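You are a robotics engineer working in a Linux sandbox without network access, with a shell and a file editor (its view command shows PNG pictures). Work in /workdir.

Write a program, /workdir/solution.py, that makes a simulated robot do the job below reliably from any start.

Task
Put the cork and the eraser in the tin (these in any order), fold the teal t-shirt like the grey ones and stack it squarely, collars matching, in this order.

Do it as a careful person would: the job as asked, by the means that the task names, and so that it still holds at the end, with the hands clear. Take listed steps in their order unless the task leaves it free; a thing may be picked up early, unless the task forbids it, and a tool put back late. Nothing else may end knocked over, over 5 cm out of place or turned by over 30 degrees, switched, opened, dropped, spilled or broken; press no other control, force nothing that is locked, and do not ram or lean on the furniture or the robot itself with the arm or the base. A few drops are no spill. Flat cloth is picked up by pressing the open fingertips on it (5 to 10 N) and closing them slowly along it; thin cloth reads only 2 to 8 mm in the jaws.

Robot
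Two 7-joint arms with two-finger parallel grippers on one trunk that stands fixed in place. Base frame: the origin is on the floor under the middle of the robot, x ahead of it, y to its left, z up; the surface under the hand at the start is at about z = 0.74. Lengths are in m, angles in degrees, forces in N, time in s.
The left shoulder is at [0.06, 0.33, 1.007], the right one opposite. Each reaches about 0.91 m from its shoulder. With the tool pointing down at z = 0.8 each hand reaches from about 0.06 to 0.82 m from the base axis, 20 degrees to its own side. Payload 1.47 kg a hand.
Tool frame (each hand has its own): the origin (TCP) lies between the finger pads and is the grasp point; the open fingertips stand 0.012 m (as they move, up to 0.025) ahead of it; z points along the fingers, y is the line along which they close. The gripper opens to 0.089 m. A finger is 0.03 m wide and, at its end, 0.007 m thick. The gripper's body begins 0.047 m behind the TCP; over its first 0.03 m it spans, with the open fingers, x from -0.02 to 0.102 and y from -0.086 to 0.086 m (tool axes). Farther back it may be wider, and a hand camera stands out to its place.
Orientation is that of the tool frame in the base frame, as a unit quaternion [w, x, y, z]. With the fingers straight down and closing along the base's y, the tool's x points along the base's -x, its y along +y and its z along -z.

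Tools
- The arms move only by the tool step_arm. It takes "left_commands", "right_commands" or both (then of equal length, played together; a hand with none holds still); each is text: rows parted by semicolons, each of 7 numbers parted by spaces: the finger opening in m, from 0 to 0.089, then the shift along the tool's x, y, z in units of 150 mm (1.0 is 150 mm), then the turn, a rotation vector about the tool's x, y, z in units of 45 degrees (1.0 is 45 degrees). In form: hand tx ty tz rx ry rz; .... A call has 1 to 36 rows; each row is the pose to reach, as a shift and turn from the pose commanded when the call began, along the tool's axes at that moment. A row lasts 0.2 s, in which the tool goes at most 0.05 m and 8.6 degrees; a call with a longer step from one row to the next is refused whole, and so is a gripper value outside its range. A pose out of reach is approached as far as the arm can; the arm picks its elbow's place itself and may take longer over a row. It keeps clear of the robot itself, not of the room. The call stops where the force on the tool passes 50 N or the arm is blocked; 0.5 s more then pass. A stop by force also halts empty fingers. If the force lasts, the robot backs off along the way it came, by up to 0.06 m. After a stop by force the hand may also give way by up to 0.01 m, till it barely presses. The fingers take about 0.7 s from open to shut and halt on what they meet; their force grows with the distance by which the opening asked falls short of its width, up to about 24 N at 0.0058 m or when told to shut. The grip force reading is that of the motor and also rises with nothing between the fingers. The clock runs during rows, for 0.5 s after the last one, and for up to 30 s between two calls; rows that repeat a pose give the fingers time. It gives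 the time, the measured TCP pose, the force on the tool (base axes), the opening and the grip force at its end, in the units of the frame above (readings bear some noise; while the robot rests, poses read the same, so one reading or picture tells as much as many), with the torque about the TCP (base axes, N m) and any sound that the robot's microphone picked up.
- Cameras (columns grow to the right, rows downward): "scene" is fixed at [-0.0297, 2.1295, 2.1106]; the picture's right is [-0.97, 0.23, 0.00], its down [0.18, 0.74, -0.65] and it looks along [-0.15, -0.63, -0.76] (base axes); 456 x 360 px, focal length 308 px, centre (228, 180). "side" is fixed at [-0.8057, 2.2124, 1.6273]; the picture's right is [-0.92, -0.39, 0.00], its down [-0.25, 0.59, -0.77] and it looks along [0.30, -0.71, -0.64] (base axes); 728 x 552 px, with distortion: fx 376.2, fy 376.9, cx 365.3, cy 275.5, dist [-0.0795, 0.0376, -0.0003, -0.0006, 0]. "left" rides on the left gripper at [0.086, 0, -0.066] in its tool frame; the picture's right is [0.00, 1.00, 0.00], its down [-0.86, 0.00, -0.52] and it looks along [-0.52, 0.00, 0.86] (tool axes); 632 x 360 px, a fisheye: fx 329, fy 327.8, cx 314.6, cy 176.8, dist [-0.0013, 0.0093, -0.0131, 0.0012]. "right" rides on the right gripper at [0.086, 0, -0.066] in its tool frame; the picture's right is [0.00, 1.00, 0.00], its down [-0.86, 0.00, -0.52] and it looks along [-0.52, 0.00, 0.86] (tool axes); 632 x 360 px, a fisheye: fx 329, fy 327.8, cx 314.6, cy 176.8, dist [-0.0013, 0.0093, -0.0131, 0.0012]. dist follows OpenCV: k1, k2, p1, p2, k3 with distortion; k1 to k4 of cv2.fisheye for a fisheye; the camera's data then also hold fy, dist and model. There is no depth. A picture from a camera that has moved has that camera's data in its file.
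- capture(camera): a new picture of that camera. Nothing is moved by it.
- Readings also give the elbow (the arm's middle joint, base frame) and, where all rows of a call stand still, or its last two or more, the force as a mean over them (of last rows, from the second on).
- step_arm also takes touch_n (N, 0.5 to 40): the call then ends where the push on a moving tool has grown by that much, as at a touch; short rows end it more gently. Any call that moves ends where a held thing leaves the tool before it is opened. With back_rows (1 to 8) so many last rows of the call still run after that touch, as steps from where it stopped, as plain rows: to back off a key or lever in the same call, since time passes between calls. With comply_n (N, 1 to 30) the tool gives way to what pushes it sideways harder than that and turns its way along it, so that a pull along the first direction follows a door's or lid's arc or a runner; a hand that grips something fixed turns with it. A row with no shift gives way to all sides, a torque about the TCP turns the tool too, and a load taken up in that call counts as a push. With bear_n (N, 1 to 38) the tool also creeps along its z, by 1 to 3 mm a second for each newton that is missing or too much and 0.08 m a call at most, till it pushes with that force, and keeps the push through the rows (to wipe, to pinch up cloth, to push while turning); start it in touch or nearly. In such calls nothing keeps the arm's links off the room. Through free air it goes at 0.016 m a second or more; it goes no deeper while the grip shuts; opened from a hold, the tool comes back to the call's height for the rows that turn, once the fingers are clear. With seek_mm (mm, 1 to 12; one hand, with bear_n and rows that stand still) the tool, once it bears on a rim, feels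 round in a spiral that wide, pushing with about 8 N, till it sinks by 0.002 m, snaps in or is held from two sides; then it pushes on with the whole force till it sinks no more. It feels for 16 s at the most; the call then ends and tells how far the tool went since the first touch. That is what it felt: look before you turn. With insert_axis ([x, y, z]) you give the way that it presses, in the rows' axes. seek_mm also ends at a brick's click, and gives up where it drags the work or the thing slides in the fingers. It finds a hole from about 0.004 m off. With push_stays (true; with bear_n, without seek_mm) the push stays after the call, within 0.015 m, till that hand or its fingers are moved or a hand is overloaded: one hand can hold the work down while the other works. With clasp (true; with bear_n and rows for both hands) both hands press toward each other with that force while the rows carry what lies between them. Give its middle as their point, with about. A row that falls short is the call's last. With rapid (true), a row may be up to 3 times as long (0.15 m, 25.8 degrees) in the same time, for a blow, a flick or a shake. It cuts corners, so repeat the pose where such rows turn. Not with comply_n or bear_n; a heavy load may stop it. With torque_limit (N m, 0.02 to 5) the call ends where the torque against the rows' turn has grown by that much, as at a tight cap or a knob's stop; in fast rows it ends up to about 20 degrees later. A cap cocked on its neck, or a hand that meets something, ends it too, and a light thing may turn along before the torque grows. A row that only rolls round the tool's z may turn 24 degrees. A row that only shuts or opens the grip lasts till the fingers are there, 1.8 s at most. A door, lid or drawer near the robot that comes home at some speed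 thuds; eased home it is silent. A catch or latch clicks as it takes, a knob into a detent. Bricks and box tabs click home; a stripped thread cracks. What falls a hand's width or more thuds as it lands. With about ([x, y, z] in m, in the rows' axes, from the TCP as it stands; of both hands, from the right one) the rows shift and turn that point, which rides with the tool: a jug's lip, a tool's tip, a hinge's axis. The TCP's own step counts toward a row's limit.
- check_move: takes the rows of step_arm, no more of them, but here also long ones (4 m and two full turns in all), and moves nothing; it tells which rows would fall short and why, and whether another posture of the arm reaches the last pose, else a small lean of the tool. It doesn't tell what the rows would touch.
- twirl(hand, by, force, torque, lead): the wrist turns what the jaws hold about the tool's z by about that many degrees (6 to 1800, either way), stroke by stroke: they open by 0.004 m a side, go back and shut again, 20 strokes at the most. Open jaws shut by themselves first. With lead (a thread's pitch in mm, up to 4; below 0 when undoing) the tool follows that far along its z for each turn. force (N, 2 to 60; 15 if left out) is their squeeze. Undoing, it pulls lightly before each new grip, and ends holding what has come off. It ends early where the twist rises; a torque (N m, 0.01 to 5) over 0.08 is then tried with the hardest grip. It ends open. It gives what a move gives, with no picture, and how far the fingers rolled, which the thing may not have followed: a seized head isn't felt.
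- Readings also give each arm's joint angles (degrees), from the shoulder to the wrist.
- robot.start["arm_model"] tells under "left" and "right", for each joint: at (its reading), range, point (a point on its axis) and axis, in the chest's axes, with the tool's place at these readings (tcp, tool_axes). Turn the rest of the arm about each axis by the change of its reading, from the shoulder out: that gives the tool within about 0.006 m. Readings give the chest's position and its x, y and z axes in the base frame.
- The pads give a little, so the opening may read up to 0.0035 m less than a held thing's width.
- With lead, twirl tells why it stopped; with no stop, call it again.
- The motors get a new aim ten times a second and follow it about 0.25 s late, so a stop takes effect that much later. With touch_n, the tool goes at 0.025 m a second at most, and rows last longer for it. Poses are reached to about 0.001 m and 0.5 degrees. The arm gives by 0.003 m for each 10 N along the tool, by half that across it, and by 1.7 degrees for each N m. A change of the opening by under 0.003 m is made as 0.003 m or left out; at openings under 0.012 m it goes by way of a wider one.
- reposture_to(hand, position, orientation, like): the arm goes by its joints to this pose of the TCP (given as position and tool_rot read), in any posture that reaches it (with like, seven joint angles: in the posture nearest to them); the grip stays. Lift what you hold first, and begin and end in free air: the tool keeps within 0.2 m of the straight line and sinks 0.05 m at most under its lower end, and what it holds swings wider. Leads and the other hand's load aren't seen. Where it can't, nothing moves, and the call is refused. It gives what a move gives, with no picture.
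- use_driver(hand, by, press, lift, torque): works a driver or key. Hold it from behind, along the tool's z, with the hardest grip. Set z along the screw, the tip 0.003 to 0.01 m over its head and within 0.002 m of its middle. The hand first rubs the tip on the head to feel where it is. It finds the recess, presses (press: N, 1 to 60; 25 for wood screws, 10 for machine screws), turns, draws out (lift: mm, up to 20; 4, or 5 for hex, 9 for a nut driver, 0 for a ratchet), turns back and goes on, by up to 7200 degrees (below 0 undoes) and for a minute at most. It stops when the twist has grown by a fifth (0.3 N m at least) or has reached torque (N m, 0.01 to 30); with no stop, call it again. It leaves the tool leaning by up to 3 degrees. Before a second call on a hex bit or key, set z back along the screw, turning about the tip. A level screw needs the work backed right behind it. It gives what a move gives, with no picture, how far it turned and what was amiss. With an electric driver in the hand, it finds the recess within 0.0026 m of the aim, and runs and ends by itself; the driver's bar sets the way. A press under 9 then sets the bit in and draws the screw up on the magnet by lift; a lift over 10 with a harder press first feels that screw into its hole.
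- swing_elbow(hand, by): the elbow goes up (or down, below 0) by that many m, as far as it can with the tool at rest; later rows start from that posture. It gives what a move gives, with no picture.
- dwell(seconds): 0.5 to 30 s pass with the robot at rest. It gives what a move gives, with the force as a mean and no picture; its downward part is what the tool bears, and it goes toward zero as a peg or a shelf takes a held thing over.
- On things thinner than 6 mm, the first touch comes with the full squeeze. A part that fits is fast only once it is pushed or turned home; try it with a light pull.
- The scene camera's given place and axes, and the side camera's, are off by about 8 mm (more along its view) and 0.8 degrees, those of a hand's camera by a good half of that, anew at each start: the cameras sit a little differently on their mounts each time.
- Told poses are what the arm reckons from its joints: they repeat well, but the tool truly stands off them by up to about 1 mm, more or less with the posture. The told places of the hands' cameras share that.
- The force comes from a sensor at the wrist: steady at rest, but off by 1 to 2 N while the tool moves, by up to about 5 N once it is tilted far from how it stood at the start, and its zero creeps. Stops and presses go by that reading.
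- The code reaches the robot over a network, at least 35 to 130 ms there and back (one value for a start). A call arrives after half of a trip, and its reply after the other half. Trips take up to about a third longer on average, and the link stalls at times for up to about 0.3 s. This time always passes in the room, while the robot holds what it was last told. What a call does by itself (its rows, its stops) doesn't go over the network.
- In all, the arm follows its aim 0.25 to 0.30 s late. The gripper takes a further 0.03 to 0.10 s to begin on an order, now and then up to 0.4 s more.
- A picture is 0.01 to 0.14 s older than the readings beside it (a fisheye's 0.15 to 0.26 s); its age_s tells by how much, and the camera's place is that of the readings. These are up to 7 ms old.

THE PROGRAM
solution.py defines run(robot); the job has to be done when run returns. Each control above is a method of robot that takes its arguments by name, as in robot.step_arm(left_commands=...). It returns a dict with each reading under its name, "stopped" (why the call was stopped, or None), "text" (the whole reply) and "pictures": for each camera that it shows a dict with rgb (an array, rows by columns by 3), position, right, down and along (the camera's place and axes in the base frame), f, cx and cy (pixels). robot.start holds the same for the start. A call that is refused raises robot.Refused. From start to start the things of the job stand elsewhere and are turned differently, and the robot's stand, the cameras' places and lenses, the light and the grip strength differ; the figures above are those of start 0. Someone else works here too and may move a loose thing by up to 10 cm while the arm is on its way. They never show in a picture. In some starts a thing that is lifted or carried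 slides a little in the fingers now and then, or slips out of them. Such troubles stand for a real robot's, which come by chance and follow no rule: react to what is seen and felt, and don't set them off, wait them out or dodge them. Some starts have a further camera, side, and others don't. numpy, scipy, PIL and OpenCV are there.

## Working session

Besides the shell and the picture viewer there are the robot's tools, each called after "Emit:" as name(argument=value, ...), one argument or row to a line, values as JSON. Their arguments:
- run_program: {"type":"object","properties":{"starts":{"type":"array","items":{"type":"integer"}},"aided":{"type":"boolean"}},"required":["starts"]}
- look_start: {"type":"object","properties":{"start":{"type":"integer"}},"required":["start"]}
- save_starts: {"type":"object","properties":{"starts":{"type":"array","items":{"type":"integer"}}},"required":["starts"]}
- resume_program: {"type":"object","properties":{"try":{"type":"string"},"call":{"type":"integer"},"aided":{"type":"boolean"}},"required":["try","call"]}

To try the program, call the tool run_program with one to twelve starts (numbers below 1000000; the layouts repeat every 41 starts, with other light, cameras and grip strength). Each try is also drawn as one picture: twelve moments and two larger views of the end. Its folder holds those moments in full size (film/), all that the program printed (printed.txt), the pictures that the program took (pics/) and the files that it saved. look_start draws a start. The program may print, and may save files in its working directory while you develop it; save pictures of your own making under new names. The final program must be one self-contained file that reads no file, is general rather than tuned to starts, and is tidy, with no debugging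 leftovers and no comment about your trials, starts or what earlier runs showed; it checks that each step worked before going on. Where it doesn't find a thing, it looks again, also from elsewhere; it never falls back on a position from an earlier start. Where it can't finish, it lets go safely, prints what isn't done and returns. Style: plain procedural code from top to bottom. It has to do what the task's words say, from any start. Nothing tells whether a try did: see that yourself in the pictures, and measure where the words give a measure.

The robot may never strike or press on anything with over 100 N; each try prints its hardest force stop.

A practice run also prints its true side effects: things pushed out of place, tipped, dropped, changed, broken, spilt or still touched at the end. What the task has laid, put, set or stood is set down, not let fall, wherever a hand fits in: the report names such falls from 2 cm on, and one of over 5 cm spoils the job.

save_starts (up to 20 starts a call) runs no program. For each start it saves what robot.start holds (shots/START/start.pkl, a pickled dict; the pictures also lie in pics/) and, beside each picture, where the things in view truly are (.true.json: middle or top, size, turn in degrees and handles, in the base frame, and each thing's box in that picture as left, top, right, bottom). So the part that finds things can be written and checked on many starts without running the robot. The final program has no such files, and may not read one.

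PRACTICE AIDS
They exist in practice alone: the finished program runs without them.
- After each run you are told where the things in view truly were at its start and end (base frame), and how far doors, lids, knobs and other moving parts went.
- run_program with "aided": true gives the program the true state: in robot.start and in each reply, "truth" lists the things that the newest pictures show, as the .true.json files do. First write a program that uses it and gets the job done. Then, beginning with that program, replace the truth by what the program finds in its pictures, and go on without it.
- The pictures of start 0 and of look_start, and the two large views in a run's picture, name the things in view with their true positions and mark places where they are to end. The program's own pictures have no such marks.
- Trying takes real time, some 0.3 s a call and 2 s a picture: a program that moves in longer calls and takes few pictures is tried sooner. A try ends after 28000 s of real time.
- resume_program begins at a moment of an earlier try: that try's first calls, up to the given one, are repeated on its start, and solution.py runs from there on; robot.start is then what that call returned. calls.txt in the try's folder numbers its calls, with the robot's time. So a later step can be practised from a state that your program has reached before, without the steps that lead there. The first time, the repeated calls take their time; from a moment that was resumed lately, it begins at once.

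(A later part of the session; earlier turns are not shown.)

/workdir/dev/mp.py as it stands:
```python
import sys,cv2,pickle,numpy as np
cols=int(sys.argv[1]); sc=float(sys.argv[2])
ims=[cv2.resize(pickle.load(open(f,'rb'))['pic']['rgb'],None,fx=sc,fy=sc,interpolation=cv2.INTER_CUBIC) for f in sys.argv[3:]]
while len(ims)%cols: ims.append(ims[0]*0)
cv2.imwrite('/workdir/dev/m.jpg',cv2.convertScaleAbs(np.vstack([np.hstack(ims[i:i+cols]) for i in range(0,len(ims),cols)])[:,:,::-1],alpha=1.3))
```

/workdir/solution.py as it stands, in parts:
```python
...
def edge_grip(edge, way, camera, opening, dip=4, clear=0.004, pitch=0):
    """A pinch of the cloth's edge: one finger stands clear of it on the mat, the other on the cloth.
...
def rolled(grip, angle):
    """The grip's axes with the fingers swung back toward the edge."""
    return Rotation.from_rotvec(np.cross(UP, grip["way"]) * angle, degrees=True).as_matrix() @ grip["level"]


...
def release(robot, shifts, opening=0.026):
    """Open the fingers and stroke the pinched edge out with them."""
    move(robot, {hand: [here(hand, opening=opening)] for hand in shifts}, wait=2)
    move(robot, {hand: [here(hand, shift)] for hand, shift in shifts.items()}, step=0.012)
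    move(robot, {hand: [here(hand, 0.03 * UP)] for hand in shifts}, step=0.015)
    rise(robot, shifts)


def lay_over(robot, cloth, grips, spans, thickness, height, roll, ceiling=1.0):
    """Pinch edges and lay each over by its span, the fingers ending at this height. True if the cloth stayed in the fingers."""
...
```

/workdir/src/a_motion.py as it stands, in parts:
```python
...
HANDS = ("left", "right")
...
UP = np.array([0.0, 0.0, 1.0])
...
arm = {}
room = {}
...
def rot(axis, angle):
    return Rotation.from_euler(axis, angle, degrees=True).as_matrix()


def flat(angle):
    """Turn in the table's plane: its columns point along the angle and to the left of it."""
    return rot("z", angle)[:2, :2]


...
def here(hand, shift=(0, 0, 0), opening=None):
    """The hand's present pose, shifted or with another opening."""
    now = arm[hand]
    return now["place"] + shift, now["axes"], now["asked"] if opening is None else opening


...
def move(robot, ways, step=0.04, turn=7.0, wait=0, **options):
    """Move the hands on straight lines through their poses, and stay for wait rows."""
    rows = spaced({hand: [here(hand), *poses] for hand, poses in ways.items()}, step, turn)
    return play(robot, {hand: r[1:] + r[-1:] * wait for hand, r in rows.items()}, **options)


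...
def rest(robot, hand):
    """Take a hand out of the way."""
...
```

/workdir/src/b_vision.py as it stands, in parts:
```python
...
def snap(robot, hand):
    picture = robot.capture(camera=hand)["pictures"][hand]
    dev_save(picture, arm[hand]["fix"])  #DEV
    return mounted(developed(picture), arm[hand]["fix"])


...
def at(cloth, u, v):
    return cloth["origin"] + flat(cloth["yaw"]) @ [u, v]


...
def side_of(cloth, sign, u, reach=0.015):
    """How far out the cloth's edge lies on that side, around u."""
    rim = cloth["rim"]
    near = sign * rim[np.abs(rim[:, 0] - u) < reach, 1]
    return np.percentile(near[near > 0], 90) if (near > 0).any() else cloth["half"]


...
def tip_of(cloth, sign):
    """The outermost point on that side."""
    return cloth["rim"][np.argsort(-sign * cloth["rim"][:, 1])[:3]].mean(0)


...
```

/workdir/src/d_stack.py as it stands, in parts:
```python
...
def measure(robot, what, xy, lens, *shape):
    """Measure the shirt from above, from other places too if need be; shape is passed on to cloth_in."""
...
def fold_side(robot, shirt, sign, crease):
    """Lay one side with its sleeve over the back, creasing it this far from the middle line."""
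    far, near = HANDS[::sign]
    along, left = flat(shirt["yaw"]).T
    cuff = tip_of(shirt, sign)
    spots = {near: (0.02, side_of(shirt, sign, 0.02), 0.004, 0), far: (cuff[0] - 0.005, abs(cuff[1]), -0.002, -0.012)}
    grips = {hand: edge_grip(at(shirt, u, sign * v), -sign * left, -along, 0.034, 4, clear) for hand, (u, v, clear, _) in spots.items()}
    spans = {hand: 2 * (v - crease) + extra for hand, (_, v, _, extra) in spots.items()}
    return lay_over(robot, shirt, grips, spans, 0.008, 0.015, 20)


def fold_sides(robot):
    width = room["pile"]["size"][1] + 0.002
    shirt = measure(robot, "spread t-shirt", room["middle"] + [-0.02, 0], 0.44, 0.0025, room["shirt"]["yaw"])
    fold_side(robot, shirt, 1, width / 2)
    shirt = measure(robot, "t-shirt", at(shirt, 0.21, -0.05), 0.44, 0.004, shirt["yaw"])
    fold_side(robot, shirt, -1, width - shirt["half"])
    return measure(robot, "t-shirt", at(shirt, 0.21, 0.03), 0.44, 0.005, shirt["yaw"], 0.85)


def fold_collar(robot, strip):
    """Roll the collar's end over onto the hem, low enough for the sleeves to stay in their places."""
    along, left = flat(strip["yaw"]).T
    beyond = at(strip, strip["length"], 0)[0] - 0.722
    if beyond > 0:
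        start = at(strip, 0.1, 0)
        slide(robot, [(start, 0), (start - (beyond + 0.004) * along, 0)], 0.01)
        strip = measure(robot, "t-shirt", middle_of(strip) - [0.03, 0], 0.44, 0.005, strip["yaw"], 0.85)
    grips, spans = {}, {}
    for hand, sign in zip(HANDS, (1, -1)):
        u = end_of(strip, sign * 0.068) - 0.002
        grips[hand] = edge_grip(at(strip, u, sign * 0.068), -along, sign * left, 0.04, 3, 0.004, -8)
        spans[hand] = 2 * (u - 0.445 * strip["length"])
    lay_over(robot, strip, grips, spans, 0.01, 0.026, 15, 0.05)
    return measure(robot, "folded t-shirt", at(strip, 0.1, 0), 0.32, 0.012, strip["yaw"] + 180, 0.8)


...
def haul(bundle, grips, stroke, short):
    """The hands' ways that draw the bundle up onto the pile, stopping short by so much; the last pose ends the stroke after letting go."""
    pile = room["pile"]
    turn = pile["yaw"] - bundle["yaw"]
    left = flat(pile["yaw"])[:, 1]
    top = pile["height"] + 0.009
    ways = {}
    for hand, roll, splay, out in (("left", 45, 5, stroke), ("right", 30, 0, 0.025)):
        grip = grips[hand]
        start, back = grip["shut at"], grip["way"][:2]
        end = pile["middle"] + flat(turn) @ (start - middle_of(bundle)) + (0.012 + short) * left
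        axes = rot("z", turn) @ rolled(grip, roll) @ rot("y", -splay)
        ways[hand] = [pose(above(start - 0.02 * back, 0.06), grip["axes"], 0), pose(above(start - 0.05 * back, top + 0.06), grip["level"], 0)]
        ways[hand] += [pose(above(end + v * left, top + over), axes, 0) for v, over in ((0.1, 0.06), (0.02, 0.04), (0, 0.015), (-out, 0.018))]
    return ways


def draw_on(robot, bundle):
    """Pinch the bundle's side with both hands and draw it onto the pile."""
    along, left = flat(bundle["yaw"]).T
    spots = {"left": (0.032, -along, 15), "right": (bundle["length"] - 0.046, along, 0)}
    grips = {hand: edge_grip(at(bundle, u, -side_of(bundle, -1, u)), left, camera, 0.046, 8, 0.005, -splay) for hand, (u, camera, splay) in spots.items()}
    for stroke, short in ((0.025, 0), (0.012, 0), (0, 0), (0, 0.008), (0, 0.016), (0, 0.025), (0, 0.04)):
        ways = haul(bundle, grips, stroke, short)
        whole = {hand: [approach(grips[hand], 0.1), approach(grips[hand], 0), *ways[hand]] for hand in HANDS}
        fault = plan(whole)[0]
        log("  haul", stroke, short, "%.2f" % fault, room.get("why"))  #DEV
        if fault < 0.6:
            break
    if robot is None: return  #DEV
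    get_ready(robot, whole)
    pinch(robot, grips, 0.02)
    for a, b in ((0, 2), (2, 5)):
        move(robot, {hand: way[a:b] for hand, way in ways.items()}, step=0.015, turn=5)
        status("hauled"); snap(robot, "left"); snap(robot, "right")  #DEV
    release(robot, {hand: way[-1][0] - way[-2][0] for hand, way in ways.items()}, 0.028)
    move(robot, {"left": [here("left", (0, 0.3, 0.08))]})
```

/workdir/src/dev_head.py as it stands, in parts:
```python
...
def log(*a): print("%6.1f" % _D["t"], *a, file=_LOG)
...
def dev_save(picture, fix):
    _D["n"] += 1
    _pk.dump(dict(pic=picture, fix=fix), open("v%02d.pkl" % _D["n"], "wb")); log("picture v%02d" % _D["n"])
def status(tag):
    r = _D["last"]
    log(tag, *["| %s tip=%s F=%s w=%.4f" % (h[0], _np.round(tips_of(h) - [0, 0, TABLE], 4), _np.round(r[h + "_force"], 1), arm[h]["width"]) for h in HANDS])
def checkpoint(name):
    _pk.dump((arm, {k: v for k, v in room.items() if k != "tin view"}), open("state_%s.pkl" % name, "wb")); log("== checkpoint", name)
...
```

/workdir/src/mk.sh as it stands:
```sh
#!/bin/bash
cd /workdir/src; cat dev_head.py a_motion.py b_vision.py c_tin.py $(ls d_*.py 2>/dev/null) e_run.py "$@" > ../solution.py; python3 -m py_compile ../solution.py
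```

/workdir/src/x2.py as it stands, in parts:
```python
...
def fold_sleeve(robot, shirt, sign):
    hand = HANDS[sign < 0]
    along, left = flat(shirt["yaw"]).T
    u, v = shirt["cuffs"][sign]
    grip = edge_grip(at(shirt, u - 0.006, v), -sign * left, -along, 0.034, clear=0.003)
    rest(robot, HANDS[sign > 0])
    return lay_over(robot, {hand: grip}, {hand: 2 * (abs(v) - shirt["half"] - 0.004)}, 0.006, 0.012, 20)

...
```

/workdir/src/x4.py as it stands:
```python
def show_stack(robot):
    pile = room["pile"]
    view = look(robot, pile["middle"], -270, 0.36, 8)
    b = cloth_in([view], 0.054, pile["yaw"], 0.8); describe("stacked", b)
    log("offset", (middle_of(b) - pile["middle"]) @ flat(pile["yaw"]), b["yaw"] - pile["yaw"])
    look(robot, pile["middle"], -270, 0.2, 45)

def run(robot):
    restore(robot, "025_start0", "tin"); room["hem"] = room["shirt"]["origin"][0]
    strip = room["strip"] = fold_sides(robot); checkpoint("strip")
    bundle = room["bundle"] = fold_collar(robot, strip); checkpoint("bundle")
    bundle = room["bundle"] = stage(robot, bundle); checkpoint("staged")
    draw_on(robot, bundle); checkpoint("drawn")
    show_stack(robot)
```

```bash
cd /workdir; cat runs/030_start0/log.txt | cut -c1-220; python3 dev/mp.py 3 0.75 runs/030_start0/v*.pkl
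```

```text
  72.7 plan ['right'] 0.00 gap 0.269 wall 0.147 faults 0.00 0.00
  74.8 picture v01
  74.8 spread t-shirt [0.2885 0.0213] yaw 0.0 len 0.4478 half 0.1653
  74.8    left  [166. 165. 166. 165. 166. 165. 214. 241. 258. 209. 129.] right [165. 165. 165. 166. 166. 165. 213. 241. 257. 209. 128.]
  74.8    end   [433. 445. 443. 436. 434. 436. 441. 447. 433.]
  74.8 plan ['right', 'left'] 0.00 gap 0.100 wall 0.161 faults 0.00 0.00
  81.7 picture v02
  81.7 still there? 314 [0.0018 0.0021 0.0023]
  86.2 pressed | l tip=[0.6207 0.2604 0.0024] F=[-1.5  0.8  5.9] w=0.0338 | r tip=[0.3084 0.1747 0.0012] F=[-0.7 -1.5  6.7] w=0.0338
  88.8 pinched | l tip=[0.6212 0.2436 0.0017] F=[-0.2  1.1  5.7] w=0.0029 | r tip=[0.3089 0.1585 0.0015] F=[0.  1.2 5.6] w=0.0043
  94.7 over | l tip=[ 0.6166 -0.0085  0.0123] F=[-0.5  0.4  0.9] w=0.0032 | r tip=[0.3079 0.0639 0.0113] F=[ 0.4 -0.5  0.1] w=0.0040
 102.7 plan ['right'] 0.00 gap 0.291 wall 0.137 faults 0.00 0.00
 108.7 picture v03
 108.7 t-shirt [ 0.2883 -0.0127] yaw 0.2 len 0.4457 half 0.1269
 108.7    left  [126. 127. 127. 128. 128. 127. 127. 126. 125. 124. 123.] right [127. 127. 127. 127. 127. 128. 177. 204. 220. 168.  89.]
 108.7    end   [417. 425. 434. 447. 439. 433. 432. 435. 443.]
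 108.7 plan ['left', 'right'] 0.00 gap 0.102 wall 0.072 faults 0.00 0.00
 116.8 picture v04
 116.8 still there? 280 [0.0013 0.0015 0.0017]
 122.0 pressed | l tip=[ 0.3088 -0.1273  0.0012] F=[-1.4  0.4  6.5] w=0.0346 | r tip=[ 0.6198 -0.2131  0.0028] F=[-1.2 -1.2  6.6] w=0.0349
 125.4 pinched | l tip=[ 0.3093 -0.1106  0.0017] F=[-0.4 -0.6  6.3] w=0.0047 | r tip=[ 0.6199 -0.1966  0.0021] F=[ 0.  -1.9  5.4] w=0.0032
 131.3 over | l tip=[ 0.3071 -0.0212  0.0113] F=[0.2 1.1 0.2] w=0.0043 | r tip=[0.6163 0.0548 0.0117] F=[-0.5 -0.6  1.3] w=0.0032
 140.2 plan ['right'] 0.00 gap 0.247 wall 0.161 faults 0.00 0.00
 145.8 picture v05
 145.8 t-shirt [0.2867 0.0242] yaw 0.5 len 0.4436 half 0.0898
 145.8    left  [88. 90. 90. 91. 91. 91. 91. 89. 89. 88. 87.] right [89. 90. 92. 91. 90. 89. 89. 89. 90. 91. 90.]
 145.8    end   [428. 442. 436. 431. 430. 433. 440. 441. 430.]
 145.8 == checkpoint strip
 145.8 plan ['right'] 0.00 gap 0.251 wall 0.161 faults 0.00 0.00
 155.5 pressed | l tip=[0.3002 0.4202 0.285 ] F=[-0.2  0.2 -0.1] w=0.0263 | r tip=[0.3876 0.0253 0.0049] F=[-1.2 -1.1  3.8] w=0.0806
 156.5 slid | l tip=[0.3002 0.4202 0.285 ] F=[-0.4  0.2 -0.2] w=0.0263 | r tip=[0.3752 0.0249 0.0049] F=[ 1.5 -0.5  3.9] w=0.0806
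 159.0 plan ['right'] 0.00 gap 0.232 wall 0.161 faults 0.00 0.00
 164.3 picture v06
 164.3 t-shirt [0.2752 0.0243] yaw 0.4 len 0.4438 half 0.0902
 164.3    left  [89. 90. 91. 91. 91. 91. 91. 90. 89. 88. 86.] right [91. 91. 91. 91. 91. 90. 89. 90. 90. 91. 91.]
 164.3    end   [429. 443. 437. 431. 430. 433. 440. 440. 430.]
 164.3 plan ['left', 'right'] 0.00 gap 0.094 wall 0.112 faults 0.00 0.00
 173.4 picture v07
 173.4 still there? 255 [0.0018 0.0028 0.0033]
 177.9 pressed | l tip=[0.6978 0.0926 0.0043] F=[-1.9  1.1  7.3] w=0.0407 | r tip=[ 0.7012 -0.0395  0.0038] F=[-1.2 -0.7  5.3] w=0.0403
 180.5 pinched | l tip=[0.679  0.0917 0.0046] F=[ 1.3 -0.6  5.4] w=0.0036 | r tip=[ 0.683  -0.0383  0.0048] F=[1.6 0.4 6. ] w=0.0040
 188.4 over | l tip=[0.2649 0.0907 0.0234] F=[0.9 0.5 0.7] w=0.0032 | r tip=[ 0.2635 -0.0454  0.0249] F=[0.1 1.1 0.6] w=0.0036
 200.1 plan ['right'] 0.00 gap 0.228 wall 0.146 faults 0.00 0.00
 203.9 picture v08
 203.9 folded t-shirt [0.4481 0.0293] yaw 182.9 len 0.2139 half 0.0913
 203.9    left  [91. 92. 92. 91. 90.] right [95. 92. 91. 91. 90.]
 203.9    end   [205. 211. 201. 214. 214. 214. 214. 210. 207.]
 203.9 == checkpoint bundle
 203.9 plan ['right'] 0.00 gap 0.243 wall 0.090 faults 0.00 0.00
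 210.9 pressed | l tip=[0.3001 0.4201 0.2857] F=[-0.4 -0.3 -0.1] w=0.0263 | r tip=[0.3416 0.0241 0.0142] F=[-0.3 -0.3  2.1] w=0.0803
 222.4 slid | l tip=[0.3001 0.4201 0.2857] F=[-0.6 -0.5 -0.2] w=0.0263 | r tip=[ 0.4518 -0.0987  0.0111] F=[0.2 0.9 4.2] w=0.0803
 224.9 plan ['right'] 0.00 gap 0.354 wall 0.127 faults 0.00 0.00
 230.0 picture v09
 230.0 folded t-shirt [ 0.3552 -0.0531] yaw -25.4 len 0.2147 half 0.0905
 230.0    left  [90. 91. 91. 90. 87.] right [93. 91. 91. 91. 88.]
 230.0    end   [208. 211. 205. 199. 195. 203. 213. 209. 204.]
 230.0 == checkpoint staged
 230.0   haul 0.025 0 0.05 gap 0.033 wall 0.054 faults 0.00 0.00
 230.0 plan ['left', 'right'] 0.05 gap 0.033 wall 0.054 faults 0.00 0.00
 240.3 pressed | l tip=[ 0.3562 -0.1347  0.0084] F=[-0.5  0.8  3.1] w=0.0464 | r tip=[ 0.4781 -0.1886  0.0063] F=[-0.4 -0.5  2.3] w=0.0461
 242.9 pinched | l tip=[ 0.3666 -0.1168  0.0102] F=[-0.7 -1.3  6.4] w=0.0076 | r tip=[ 0.4887 -0.1685  0.008 ] F=[-1.1 -1.5  6.2] w=0.0079
 245.1 hauled | l tip=[ 0.3407 -0.1559  0.0962] F=[ 1.6  0.5 -0.2] w=0.0072 | r tip=[ 0.4645 -0.2136  0.0973] F=[-1.5  0.6 -0.5] w=0.0076
 245.1 picture v10
 245.1 picture v11
 250.6 hauled | l tip=[ 0.3537 -0.4713  0.0594] F=[3.1 8.5 4.8] w=0.0068 | r tip=[ 0.491  -0.4614  0.058 ] F=[-0.9  0.9  1.7] w=0.0072
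 250.6 picture v12
 250.6 picture v13
 259.8 == checkpoint drawn
 262.6 plan ['right'] 0.00 gap 0.471 wall 0.120 faults 0.00 0.00
 266.5 picture v14
 266.5 stacked [ 0.323  -0.4198] yaw 1.8 len 0.2148 half 0.0886
 266.5    left  [87. 89. 89. 90. 91.] right [86. 88. 89. 90. 91.]
 266.5    end   [208. 212. 209. 203. 199. 200. 205. 212. 197.]
 266.5 offset [0.0042 0.0114] -1.0558226422457908
 266.5 plan ['right'] 0.00 gap 0.350 wall 0.161 faults 0.00 0.00
 268.8 picture v15
```

View /workdir/dev/m.jpg

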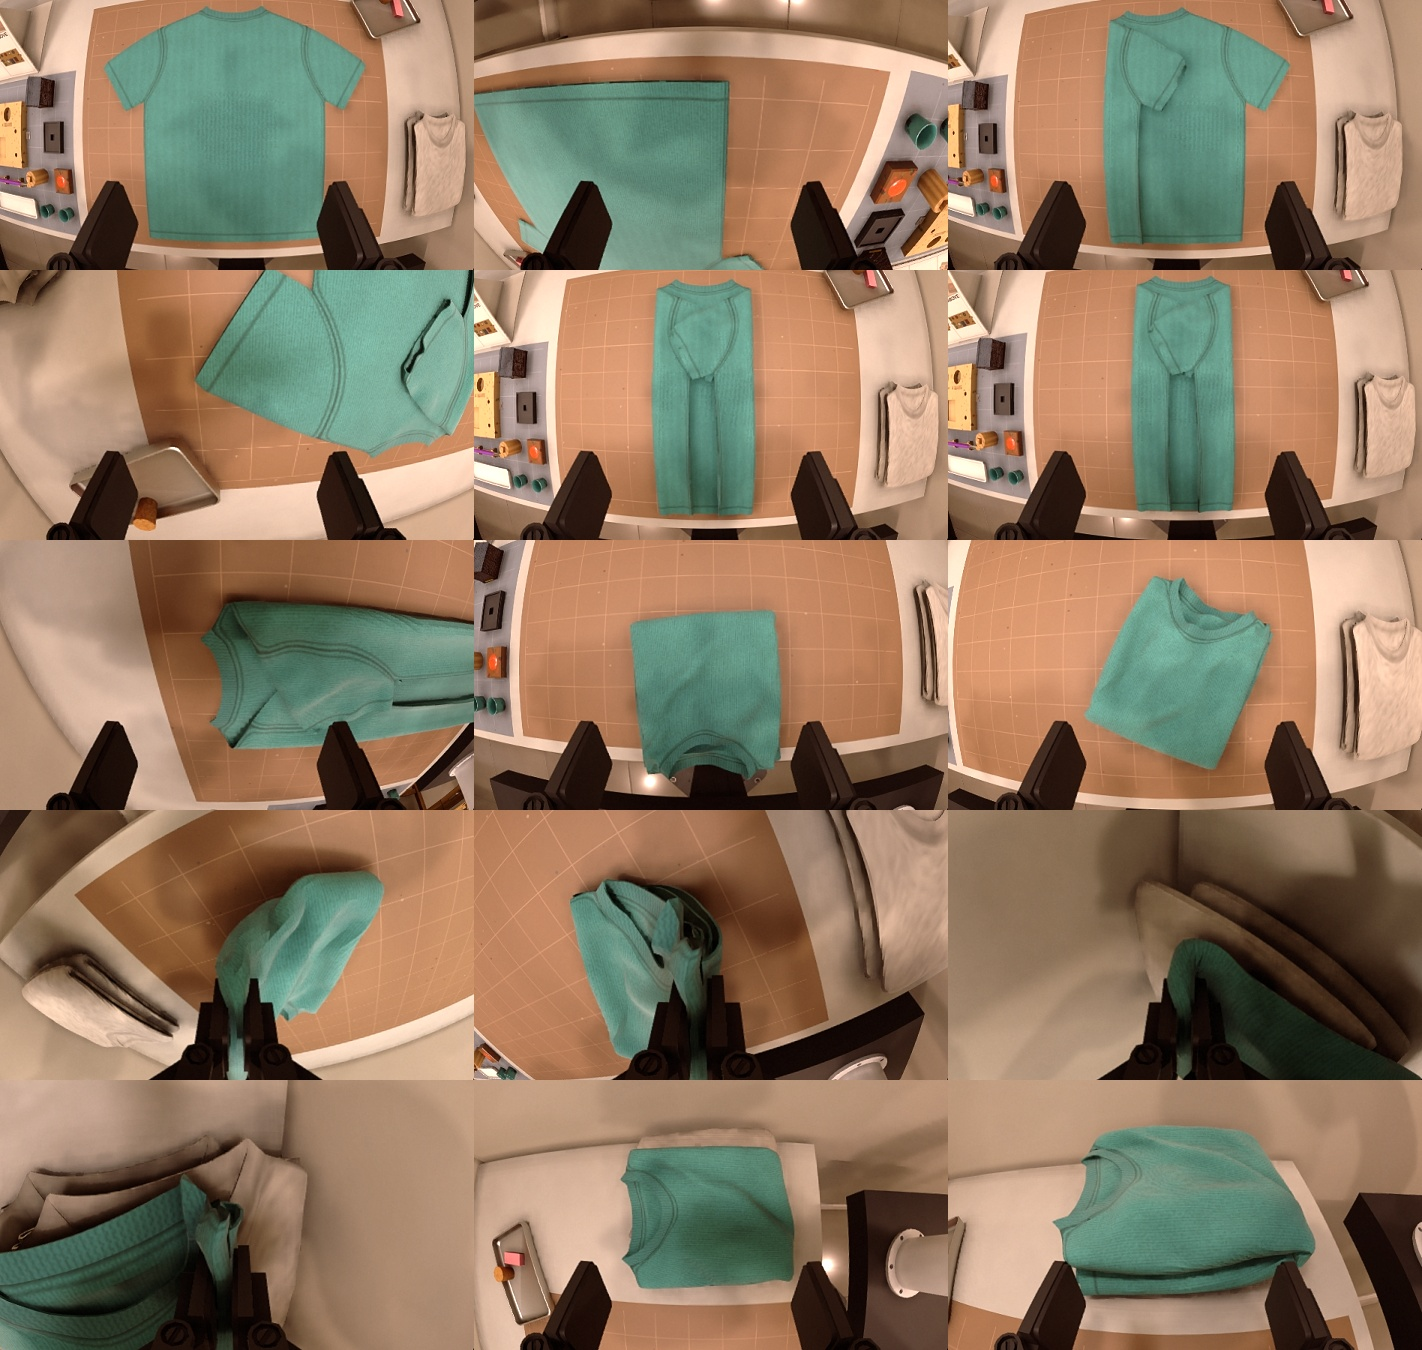

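```bash
cd /workdir; ls runs/030_start0/film; tail -22 runs/030_start0/calls.txt | cut -c1-150
```

```text
00_73s.png
01_83s.png
02_95s.png
03_107s.png
04_120s.png
05_140s.png
06_159s.png
07_178s.png
08_200s.png
09_222s.png
10_251s.png
11_269s.png
120 234.9 s reposture_to
121 237.0 s step_arm
122 238.4 s step_arm
123 240.3 s step_arm
124 242.9 s step_arm
125 245.1 s step_arm
126 245.2 s capture
127 245.3 s capture
128 250.6 s step_arm
129 250.7 s capture
130 250.8 s capture
131 253.5 s step_arm
132 255.2 s step_arm
133 256.5 s step_arm
134 257.4 s step_arm
135 259.8 s step_arm
136 262.6 s reposture_to
137 265.3 s reposture_to
138 266.5 s step_arm
139 266.6 s capture
140 268.8 s reposture_to
141 268.9 s capture
```

View /workdir/runs/030_start0/film.png

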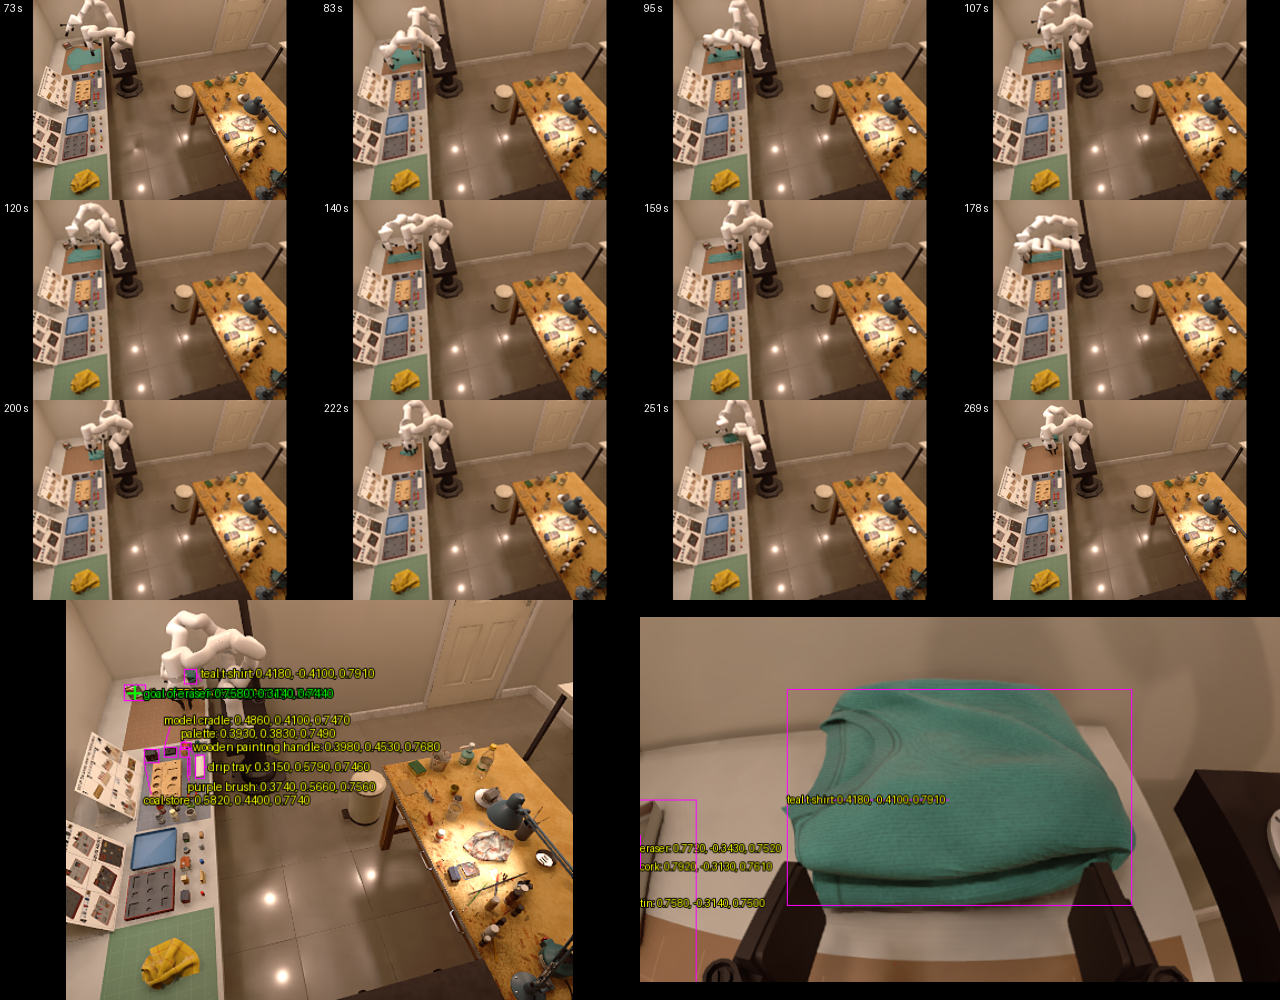

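```bash
cd /workdir; cat runs/026_start0/log.txt | cut -c1-200 | grep -v plan; python3 dev/mp.py 2 1.0 runs/026_start0/v0[34].pkl runs/030_start0/v12.pkl runs/030_start0/v13.pkl
```

```text
  74.7 picture v01
  76.0 picture v02
  76.0 shirt [0.2886 0.0217] yaw -0.1 len 0.4488 half 0.1652
  76.0    left  [165. 166. 166. 166. 166. 166. 214. 242. 258. 208. 130.]
  76.0    right [166. 165. 166. 166. 166. 166. 213. 240. 258. 210. 131.]
  76.0    end   [434. 447. 443. 436. 434. 436. 443. 447. 434.]
  85.9 pressed | l tip=[0.2995 0.4195 0.2975] F=[-0.3 -0.1  0.4] w=0.0889 | r tip=[ 0.6194 -0.2232  0.0017] F=[-1.1 -0.8  5.3] w=0.0335
  89.1 pinched | l tip=[0.2995 0.4195 0.2975] F=[-0.2 -0.1  0.3] w=0.0889 | r tip=[ 0.6209 -0.2063  0.0016] F=[-0.2 -1.6  6.1] w=0.0032
  93.3 over | l tip=[0.2996 0.4194 0.2974] F=[-0.3 -0.3  0.4] w=0.0889 | r tip=[ 0.6172 -0.0888  0.009 ] F=[ 0.1 -0.3  0.1] w=0.0032
 108.3 pressed | l tip=[0.6188 0.266  0.0015] F=[-3.1  0.7  6.2] w=0.0346 | r tip=[ 0.3599 -0.2701  0.2648] F=[ 0.2 -0.4 -0.1] w=0.0263
 110.9 pinched | l tip=[0.62   0.2497 0.0015] F=[0.  1.6 6.1] w=0.0025 | r tip=[ 0.3599 -0.27    0.2647] F=[ 0.3 -0.3  0. ] w=0.0263
 115.2 over | l tip=[0.6156 0.1308 0.0083] F=[-0.8 -1.2  0.2] w=0.0025 | r tip=[ 0.36   -0.2701  0.2647] F=[ 0.  -0.5  0. ] w=0.0263
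 127.5 picture v03
 127.5 sleeves [0.2886 0.0217] yaw -0.1 len 0.4488 half 0.1652
 127.5    left  [163. 160. 157. 155. 151. 147. 143. 148. 146. 140.  94.]
 127.5    right [145. 165. 160. 158. 154. 149. 143. 144. 140. 135.  95.]
 127.5    end   [417. 425. 449. 435. 432. 434. 449. 437. 430.]
 127.5 == checkpoint sleeves
 138.6 pressed | l tip=[0.631  0.1506 0.0021] F=[-1.9  0.5  5.7] w=0.0382 | r tip=[0.3091 0.1717 0.0013] F=[-0.5 -0.8  6.3] w=0.0349
 141.2 pinched | l tip=[0.6319 0.1337 0.0033] F=[-0.8  1.9  5.5] w=0.0043 | r tip=[0.3092 0.1564 0.0019] F=[-0.1  1.1  5.2] w=0.0025
 145.3 over | l tip=[0.6277 0.1016 0.0107] F=[-1.1 -1.1  0.1] w=0.0043 | r tip=[0.3079 0.0662 0.011 ] F=[0.1 0.2 0.3] w=0.0025
 166.4 pressed | l tip=[ 0.3082 -0.1021  0.0032] F=[-1.1 -0.7  5.9] w=0.0338 | r tip=[ 0.6308 -0.1023  0.0027] F=[-1.8 -0.2  5.6] w=0.0385
 169.1 pinched | l tip=[ 0.3092 -0.0855  0.0026] F=[-0.6 -1.6  5.8] w=0.0040 | r tip=[ 0.6318 -0.085   0.0036] F=[ 0.3 -1.4  5.4] w=0.0040
 172.5 over | l tip=[ 0.3075 -0.0498  0.0116] F=[-0.2  0.8  0.5] w=0.0036 | r tip=[ 0.6279 -0.0661  0.0112] F=[-0.3 -0.5  0.5] w=0.0040
 184.2 picture v04
 184.2 strip [0.2927 0.013 ] yaw 1.1 len 0.4428 half 0.0879
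 184.2    left  [97. 96. 96. 92. 89. 87. 81. 76. 73. 74. 59.]
 184.2    right [88. 88. 90. 91. 91. 89. 87. 82. 79. 73. 31.]
 184.2    end   [330. 397. 403. 435. 443. 440. 439. 422. 350.]
 184.2 == checkpoint strip
```

View /workdir/dev/m.jpg

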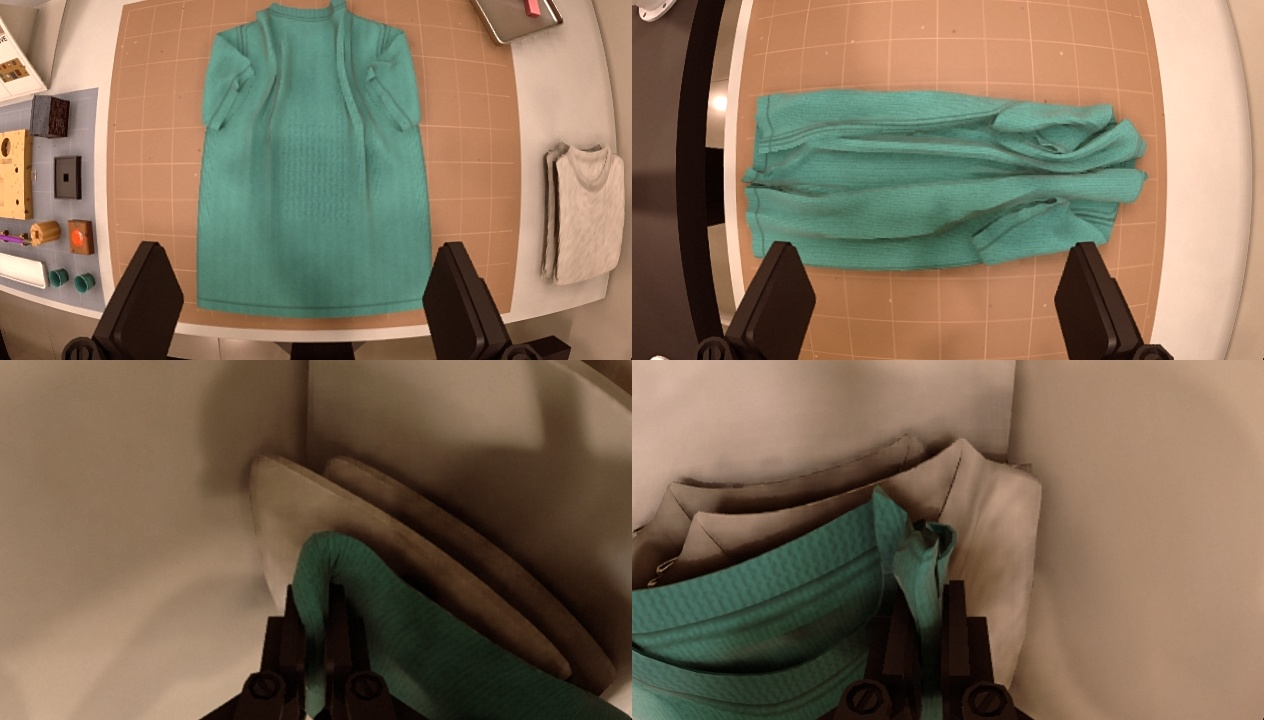

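```bash
cd /workdir/src; python3 - <<'E'
s=open('d_stack.py').read()
s=s.replace('''    spots = {near: (0.02, side_of(shirt, sign, 0.02), 0.004, 0), far: (cuff[0] - 0.005, abs(cuff[1]), -0.002, -0.012)}
''','''    spots = {near: (0.02, side_of(shirt, sign, 0.02), 0.004, 0), far: (cuff[0] - 0.005, abs(cuff[1]), -0.002, -0.012)}
    if abs(cuff[1]) < shirt["half"] + 0.04:
        spots[far] = (0.75 * shirt["length"], side_of(shirt, sign, 0.75 * shirt["length"]), 0.003, -0.004)
''')
s=s.replace('''def fold_sides(robot):''','''def fold_sleeve(robot, shirt):
    """Lay the right sleeve onto the back, so that it ends up under its side."""
    along, left = flat(shirt["yaw"]).T
    u, v = tip_of(shirt, -1)
    grip = edge_grip(at(shirt, u - 0.005, v), left, -along, 0.034, 4, 0)
    rest(robot, "left")
    return lay_over(robot, shirt, {"right": grip}, {"right": 2 * (-v - shirt["half"] - 0.012)}, 0.006, 0.017, 20)


def fold_sides(robot):''')
s=s.replace('''    fold_side(robot, shirt, -1, width''','''    room["shirt"] = shirt; checkpoint("half")  #DEV
    fold_sleeve(robot, shirt)
    shirt = measure(robot, "t-shirt", at(shirt, 0.21, -0.02), 0.44, 0.004, shirt["yaw"])
    fold_side(robot, shirt, -1, width''')
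s=s.replace("0.01, 0.026, 15, 0.05)","0.01, 0.026, 15, 0.11)")
s=s.replace('''((0.1, 0.06), (0.02, 0.04), (0, 0.015), (-out, 0.018))]''','''((0.1, 0.06), (0.02, 0.045), (0, low), (-out, low + 0.008))]''')
s=s.replace('''        axes = rot("z", turn) @ rolled(grip, roll) @ rot("y", -splay)
''','''        axes = rot("z", turn) @ rolled(grip, roll) @ rot("y", -splay)
        low = 0.014 + np.abs(axes[2, :2]) @ [0.015, 0.011]
''')
s=s.replace("(0.012 + short)","(short - 0.002)").replace("camera, 0.046, 8","camera, 0.054, 8")
s=s.replace('''    release(robot, {hand: way[-1][0] - way[-2][0] for hand, way in ways.items()}, 0.028)''','''    move(robot, {hand: [here(hand, 0.007 * UP, 0.03)] for hand in HANDS}, wait=3)
    status("opened"); snap(robot, "left"); snap(robot, "right")  #DEV
    move(robot, {hand: [(way[-1][0], way[-1][1], 0.03)] for hand, way in ways.items()}, step=0.01)
    status("stroked"); snap(robot, "left"); snap(robot, "right")  #DEV
    move(robot, {hand: [here(hand, -0.06 * arm[hand]["axes"][:, 2] + 0.02 * UP)] for hand in HANDS}, step=0.015)''')
s=s.replace('''        status("hauled"); snap(robot, "left"); snap(robot, "right")  #DEV''','''        status("hauled")  #DEV''')
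open('d_stack.py','w').write(s)
s=open('dev_head.py').read()
s=s.replace('''log("picture v%02d" % _D["n"])''','''log("picture v%02d" % _D["n"])
    for t in _D.get("truth") or []:
        if "teal" in t["name"]: log("   truth", {k: t.get(k) for k in ("centre", "size", "top_z", "own_corners", "neck", "lies_open")})
        if "folded" in t["name"] and t["centre"][2] > 0.76: log("   truth grey", t["centre"], t["yaw"])''')
open('dev_head.py','w').write(s)
s=open('b_vision.py').read()
s=s.replace('''    picture = robot.capture(camera=hand)["pictures"][hand]
''','''    picture = robot.capture(camera=hand)["pictures"][hand]  #FINAL
    reply = robot.capture(camera=hand); picture = reply["pictures"][hand]; _D["truth"] = reply.get("truth")  #DEV
''')
open('b_vision.py','w').write(s)
open('mk.sh','w').write('''#!/bin/bash
cd /workdir/src; cat dev_head.py a_motion.py b_vision.py c_tin.py $(ls d_*.py 2>/dev/null) e_run.py "$@" | grep -v '#FINAL' > ../solution.py; python3 -m py_compile ../solution.py
''')
E
./mk.sh x4.py; grep -n "def truth" -A4 ../dev/lib.py; grep -n '"truth"' ../dev/lib.py
```

```text
215:def truth(name, t=None):
216-    t = t or S["truth"]
217-    t = t["things"] if isinstance(t, dict) else t
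218-    return [x for x in t if x["name"].startswith(name)]
219-
209:    S["truth"] = r.get("truth"); S["pic"] = pic
212:        pickle.dump(dict(pic=pic, p=S.get(cam, {}).get("p"), R=S.get(cam, {}).get("R"), truth=r.get("truth")), open(name + ".pkl", "wb"))
216:    t = t or S["truth"]
```

Emit:
resume_program(
  try="025_start0",
  call=45,
  aided=true,
)

```text
start 0: the program ran to its end; ended at 295 s after 109 calls; force stops 0; side effects: none; picture: runs/031_start0/film.png
truly, at the start (base frame, m): cork middle [0.401, -0.205, 0.757], turned -32.0 degrees; tin top [0.754, -0.316, 0.744], turned -68.0 degrees; eraser middle [0.349, 0.251, 0.748], turned 150.0 degrees; teal t-shirt middle [0.521, 0.02, 0.742], its own corners (two of the hem, then the upper outer ends) [[0.29, -0.146, 0.742], [0.289, 0.187, 0.742], [0.636, 0.273, 0.743], [0.636, -0.232, 0.743]], the middle of its top edge [0.724, 0.02, 0.742], 100% lying open; palette middle [0.393, 0.383, 0.749], turned -90.0 degrees; thimble cup middle [0.32, 0.381, 0.753], turned -90.0 degrees; model cradle middle [0.486, 0.41, 0.747], turned -90.0 degrees; folded grey t-shirt middle [0.426, -0.428, 0.771], turned -88.0 degrees; wooden painting handle middle [0.398, 0.453, 0.768], turned -90.0 degrees; folded grey t-shirt middle [0.436, -0.424, 0.75], turned -91.0 degrees; coal store middle [0.582, 0.44, 0.774], turned -90.0 degrees; thimble cup middle [0.32, 0.443, 0.753], turned -90.0 degrees
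truly, at the end (base frame, m): cork middle [0.792, -0.313, 0.761], turned 121.0 degrees; tin top [0.758, -0.314, 0.744], turned -66.0 degrees; eraser middle [0.772, -0.343, 0.752], turned 0.0 degrees; teal t-shirt middle [0.409, -0.429, 0.794], its own corners (two of the hem, then the upper outer ends) [[0.5, -0.395, 0.791], [0.506, -0.456, 0.791], [0.435, -0.392, 0.8], [0.427, -0.362, 0.807]], the middle of its top edge [0.519, -0.416, 0.785], 27% lying open; folded grey t-shirt middle [0.426, -0.432, 0.771], turned -87.0 degrees; folded grey t-shirt middle [0.436, -0.424, 0.75], turned -91.0 degrees; thimble cup middle [0.32, 0.443, 0.753], turned -90.0 degrees; thimble cup middle [0.32, 0.381, 0.753], turned -90.0 degrees; wooden painting handle middle [0.398, 0.453, 0.768], turned -90.0 degrees; palette middle [0.393, 0.383, 0.749], turned -90.0 degrees; purple brush middle [0.374, 0.566, 0.756], turned 1.0 degrees; drip tray middle [0.315, 0.579, 0.746], turned -90.0 degrees; tin middle [0.758, -0.314, 0.75], turned -66.0 degrees; model cradle middle [0.486, 0.41, 0.747], turned -90.0 degrees; coal store middle [0.582, 0.44, 0.774], turned -90.0 degrees
```

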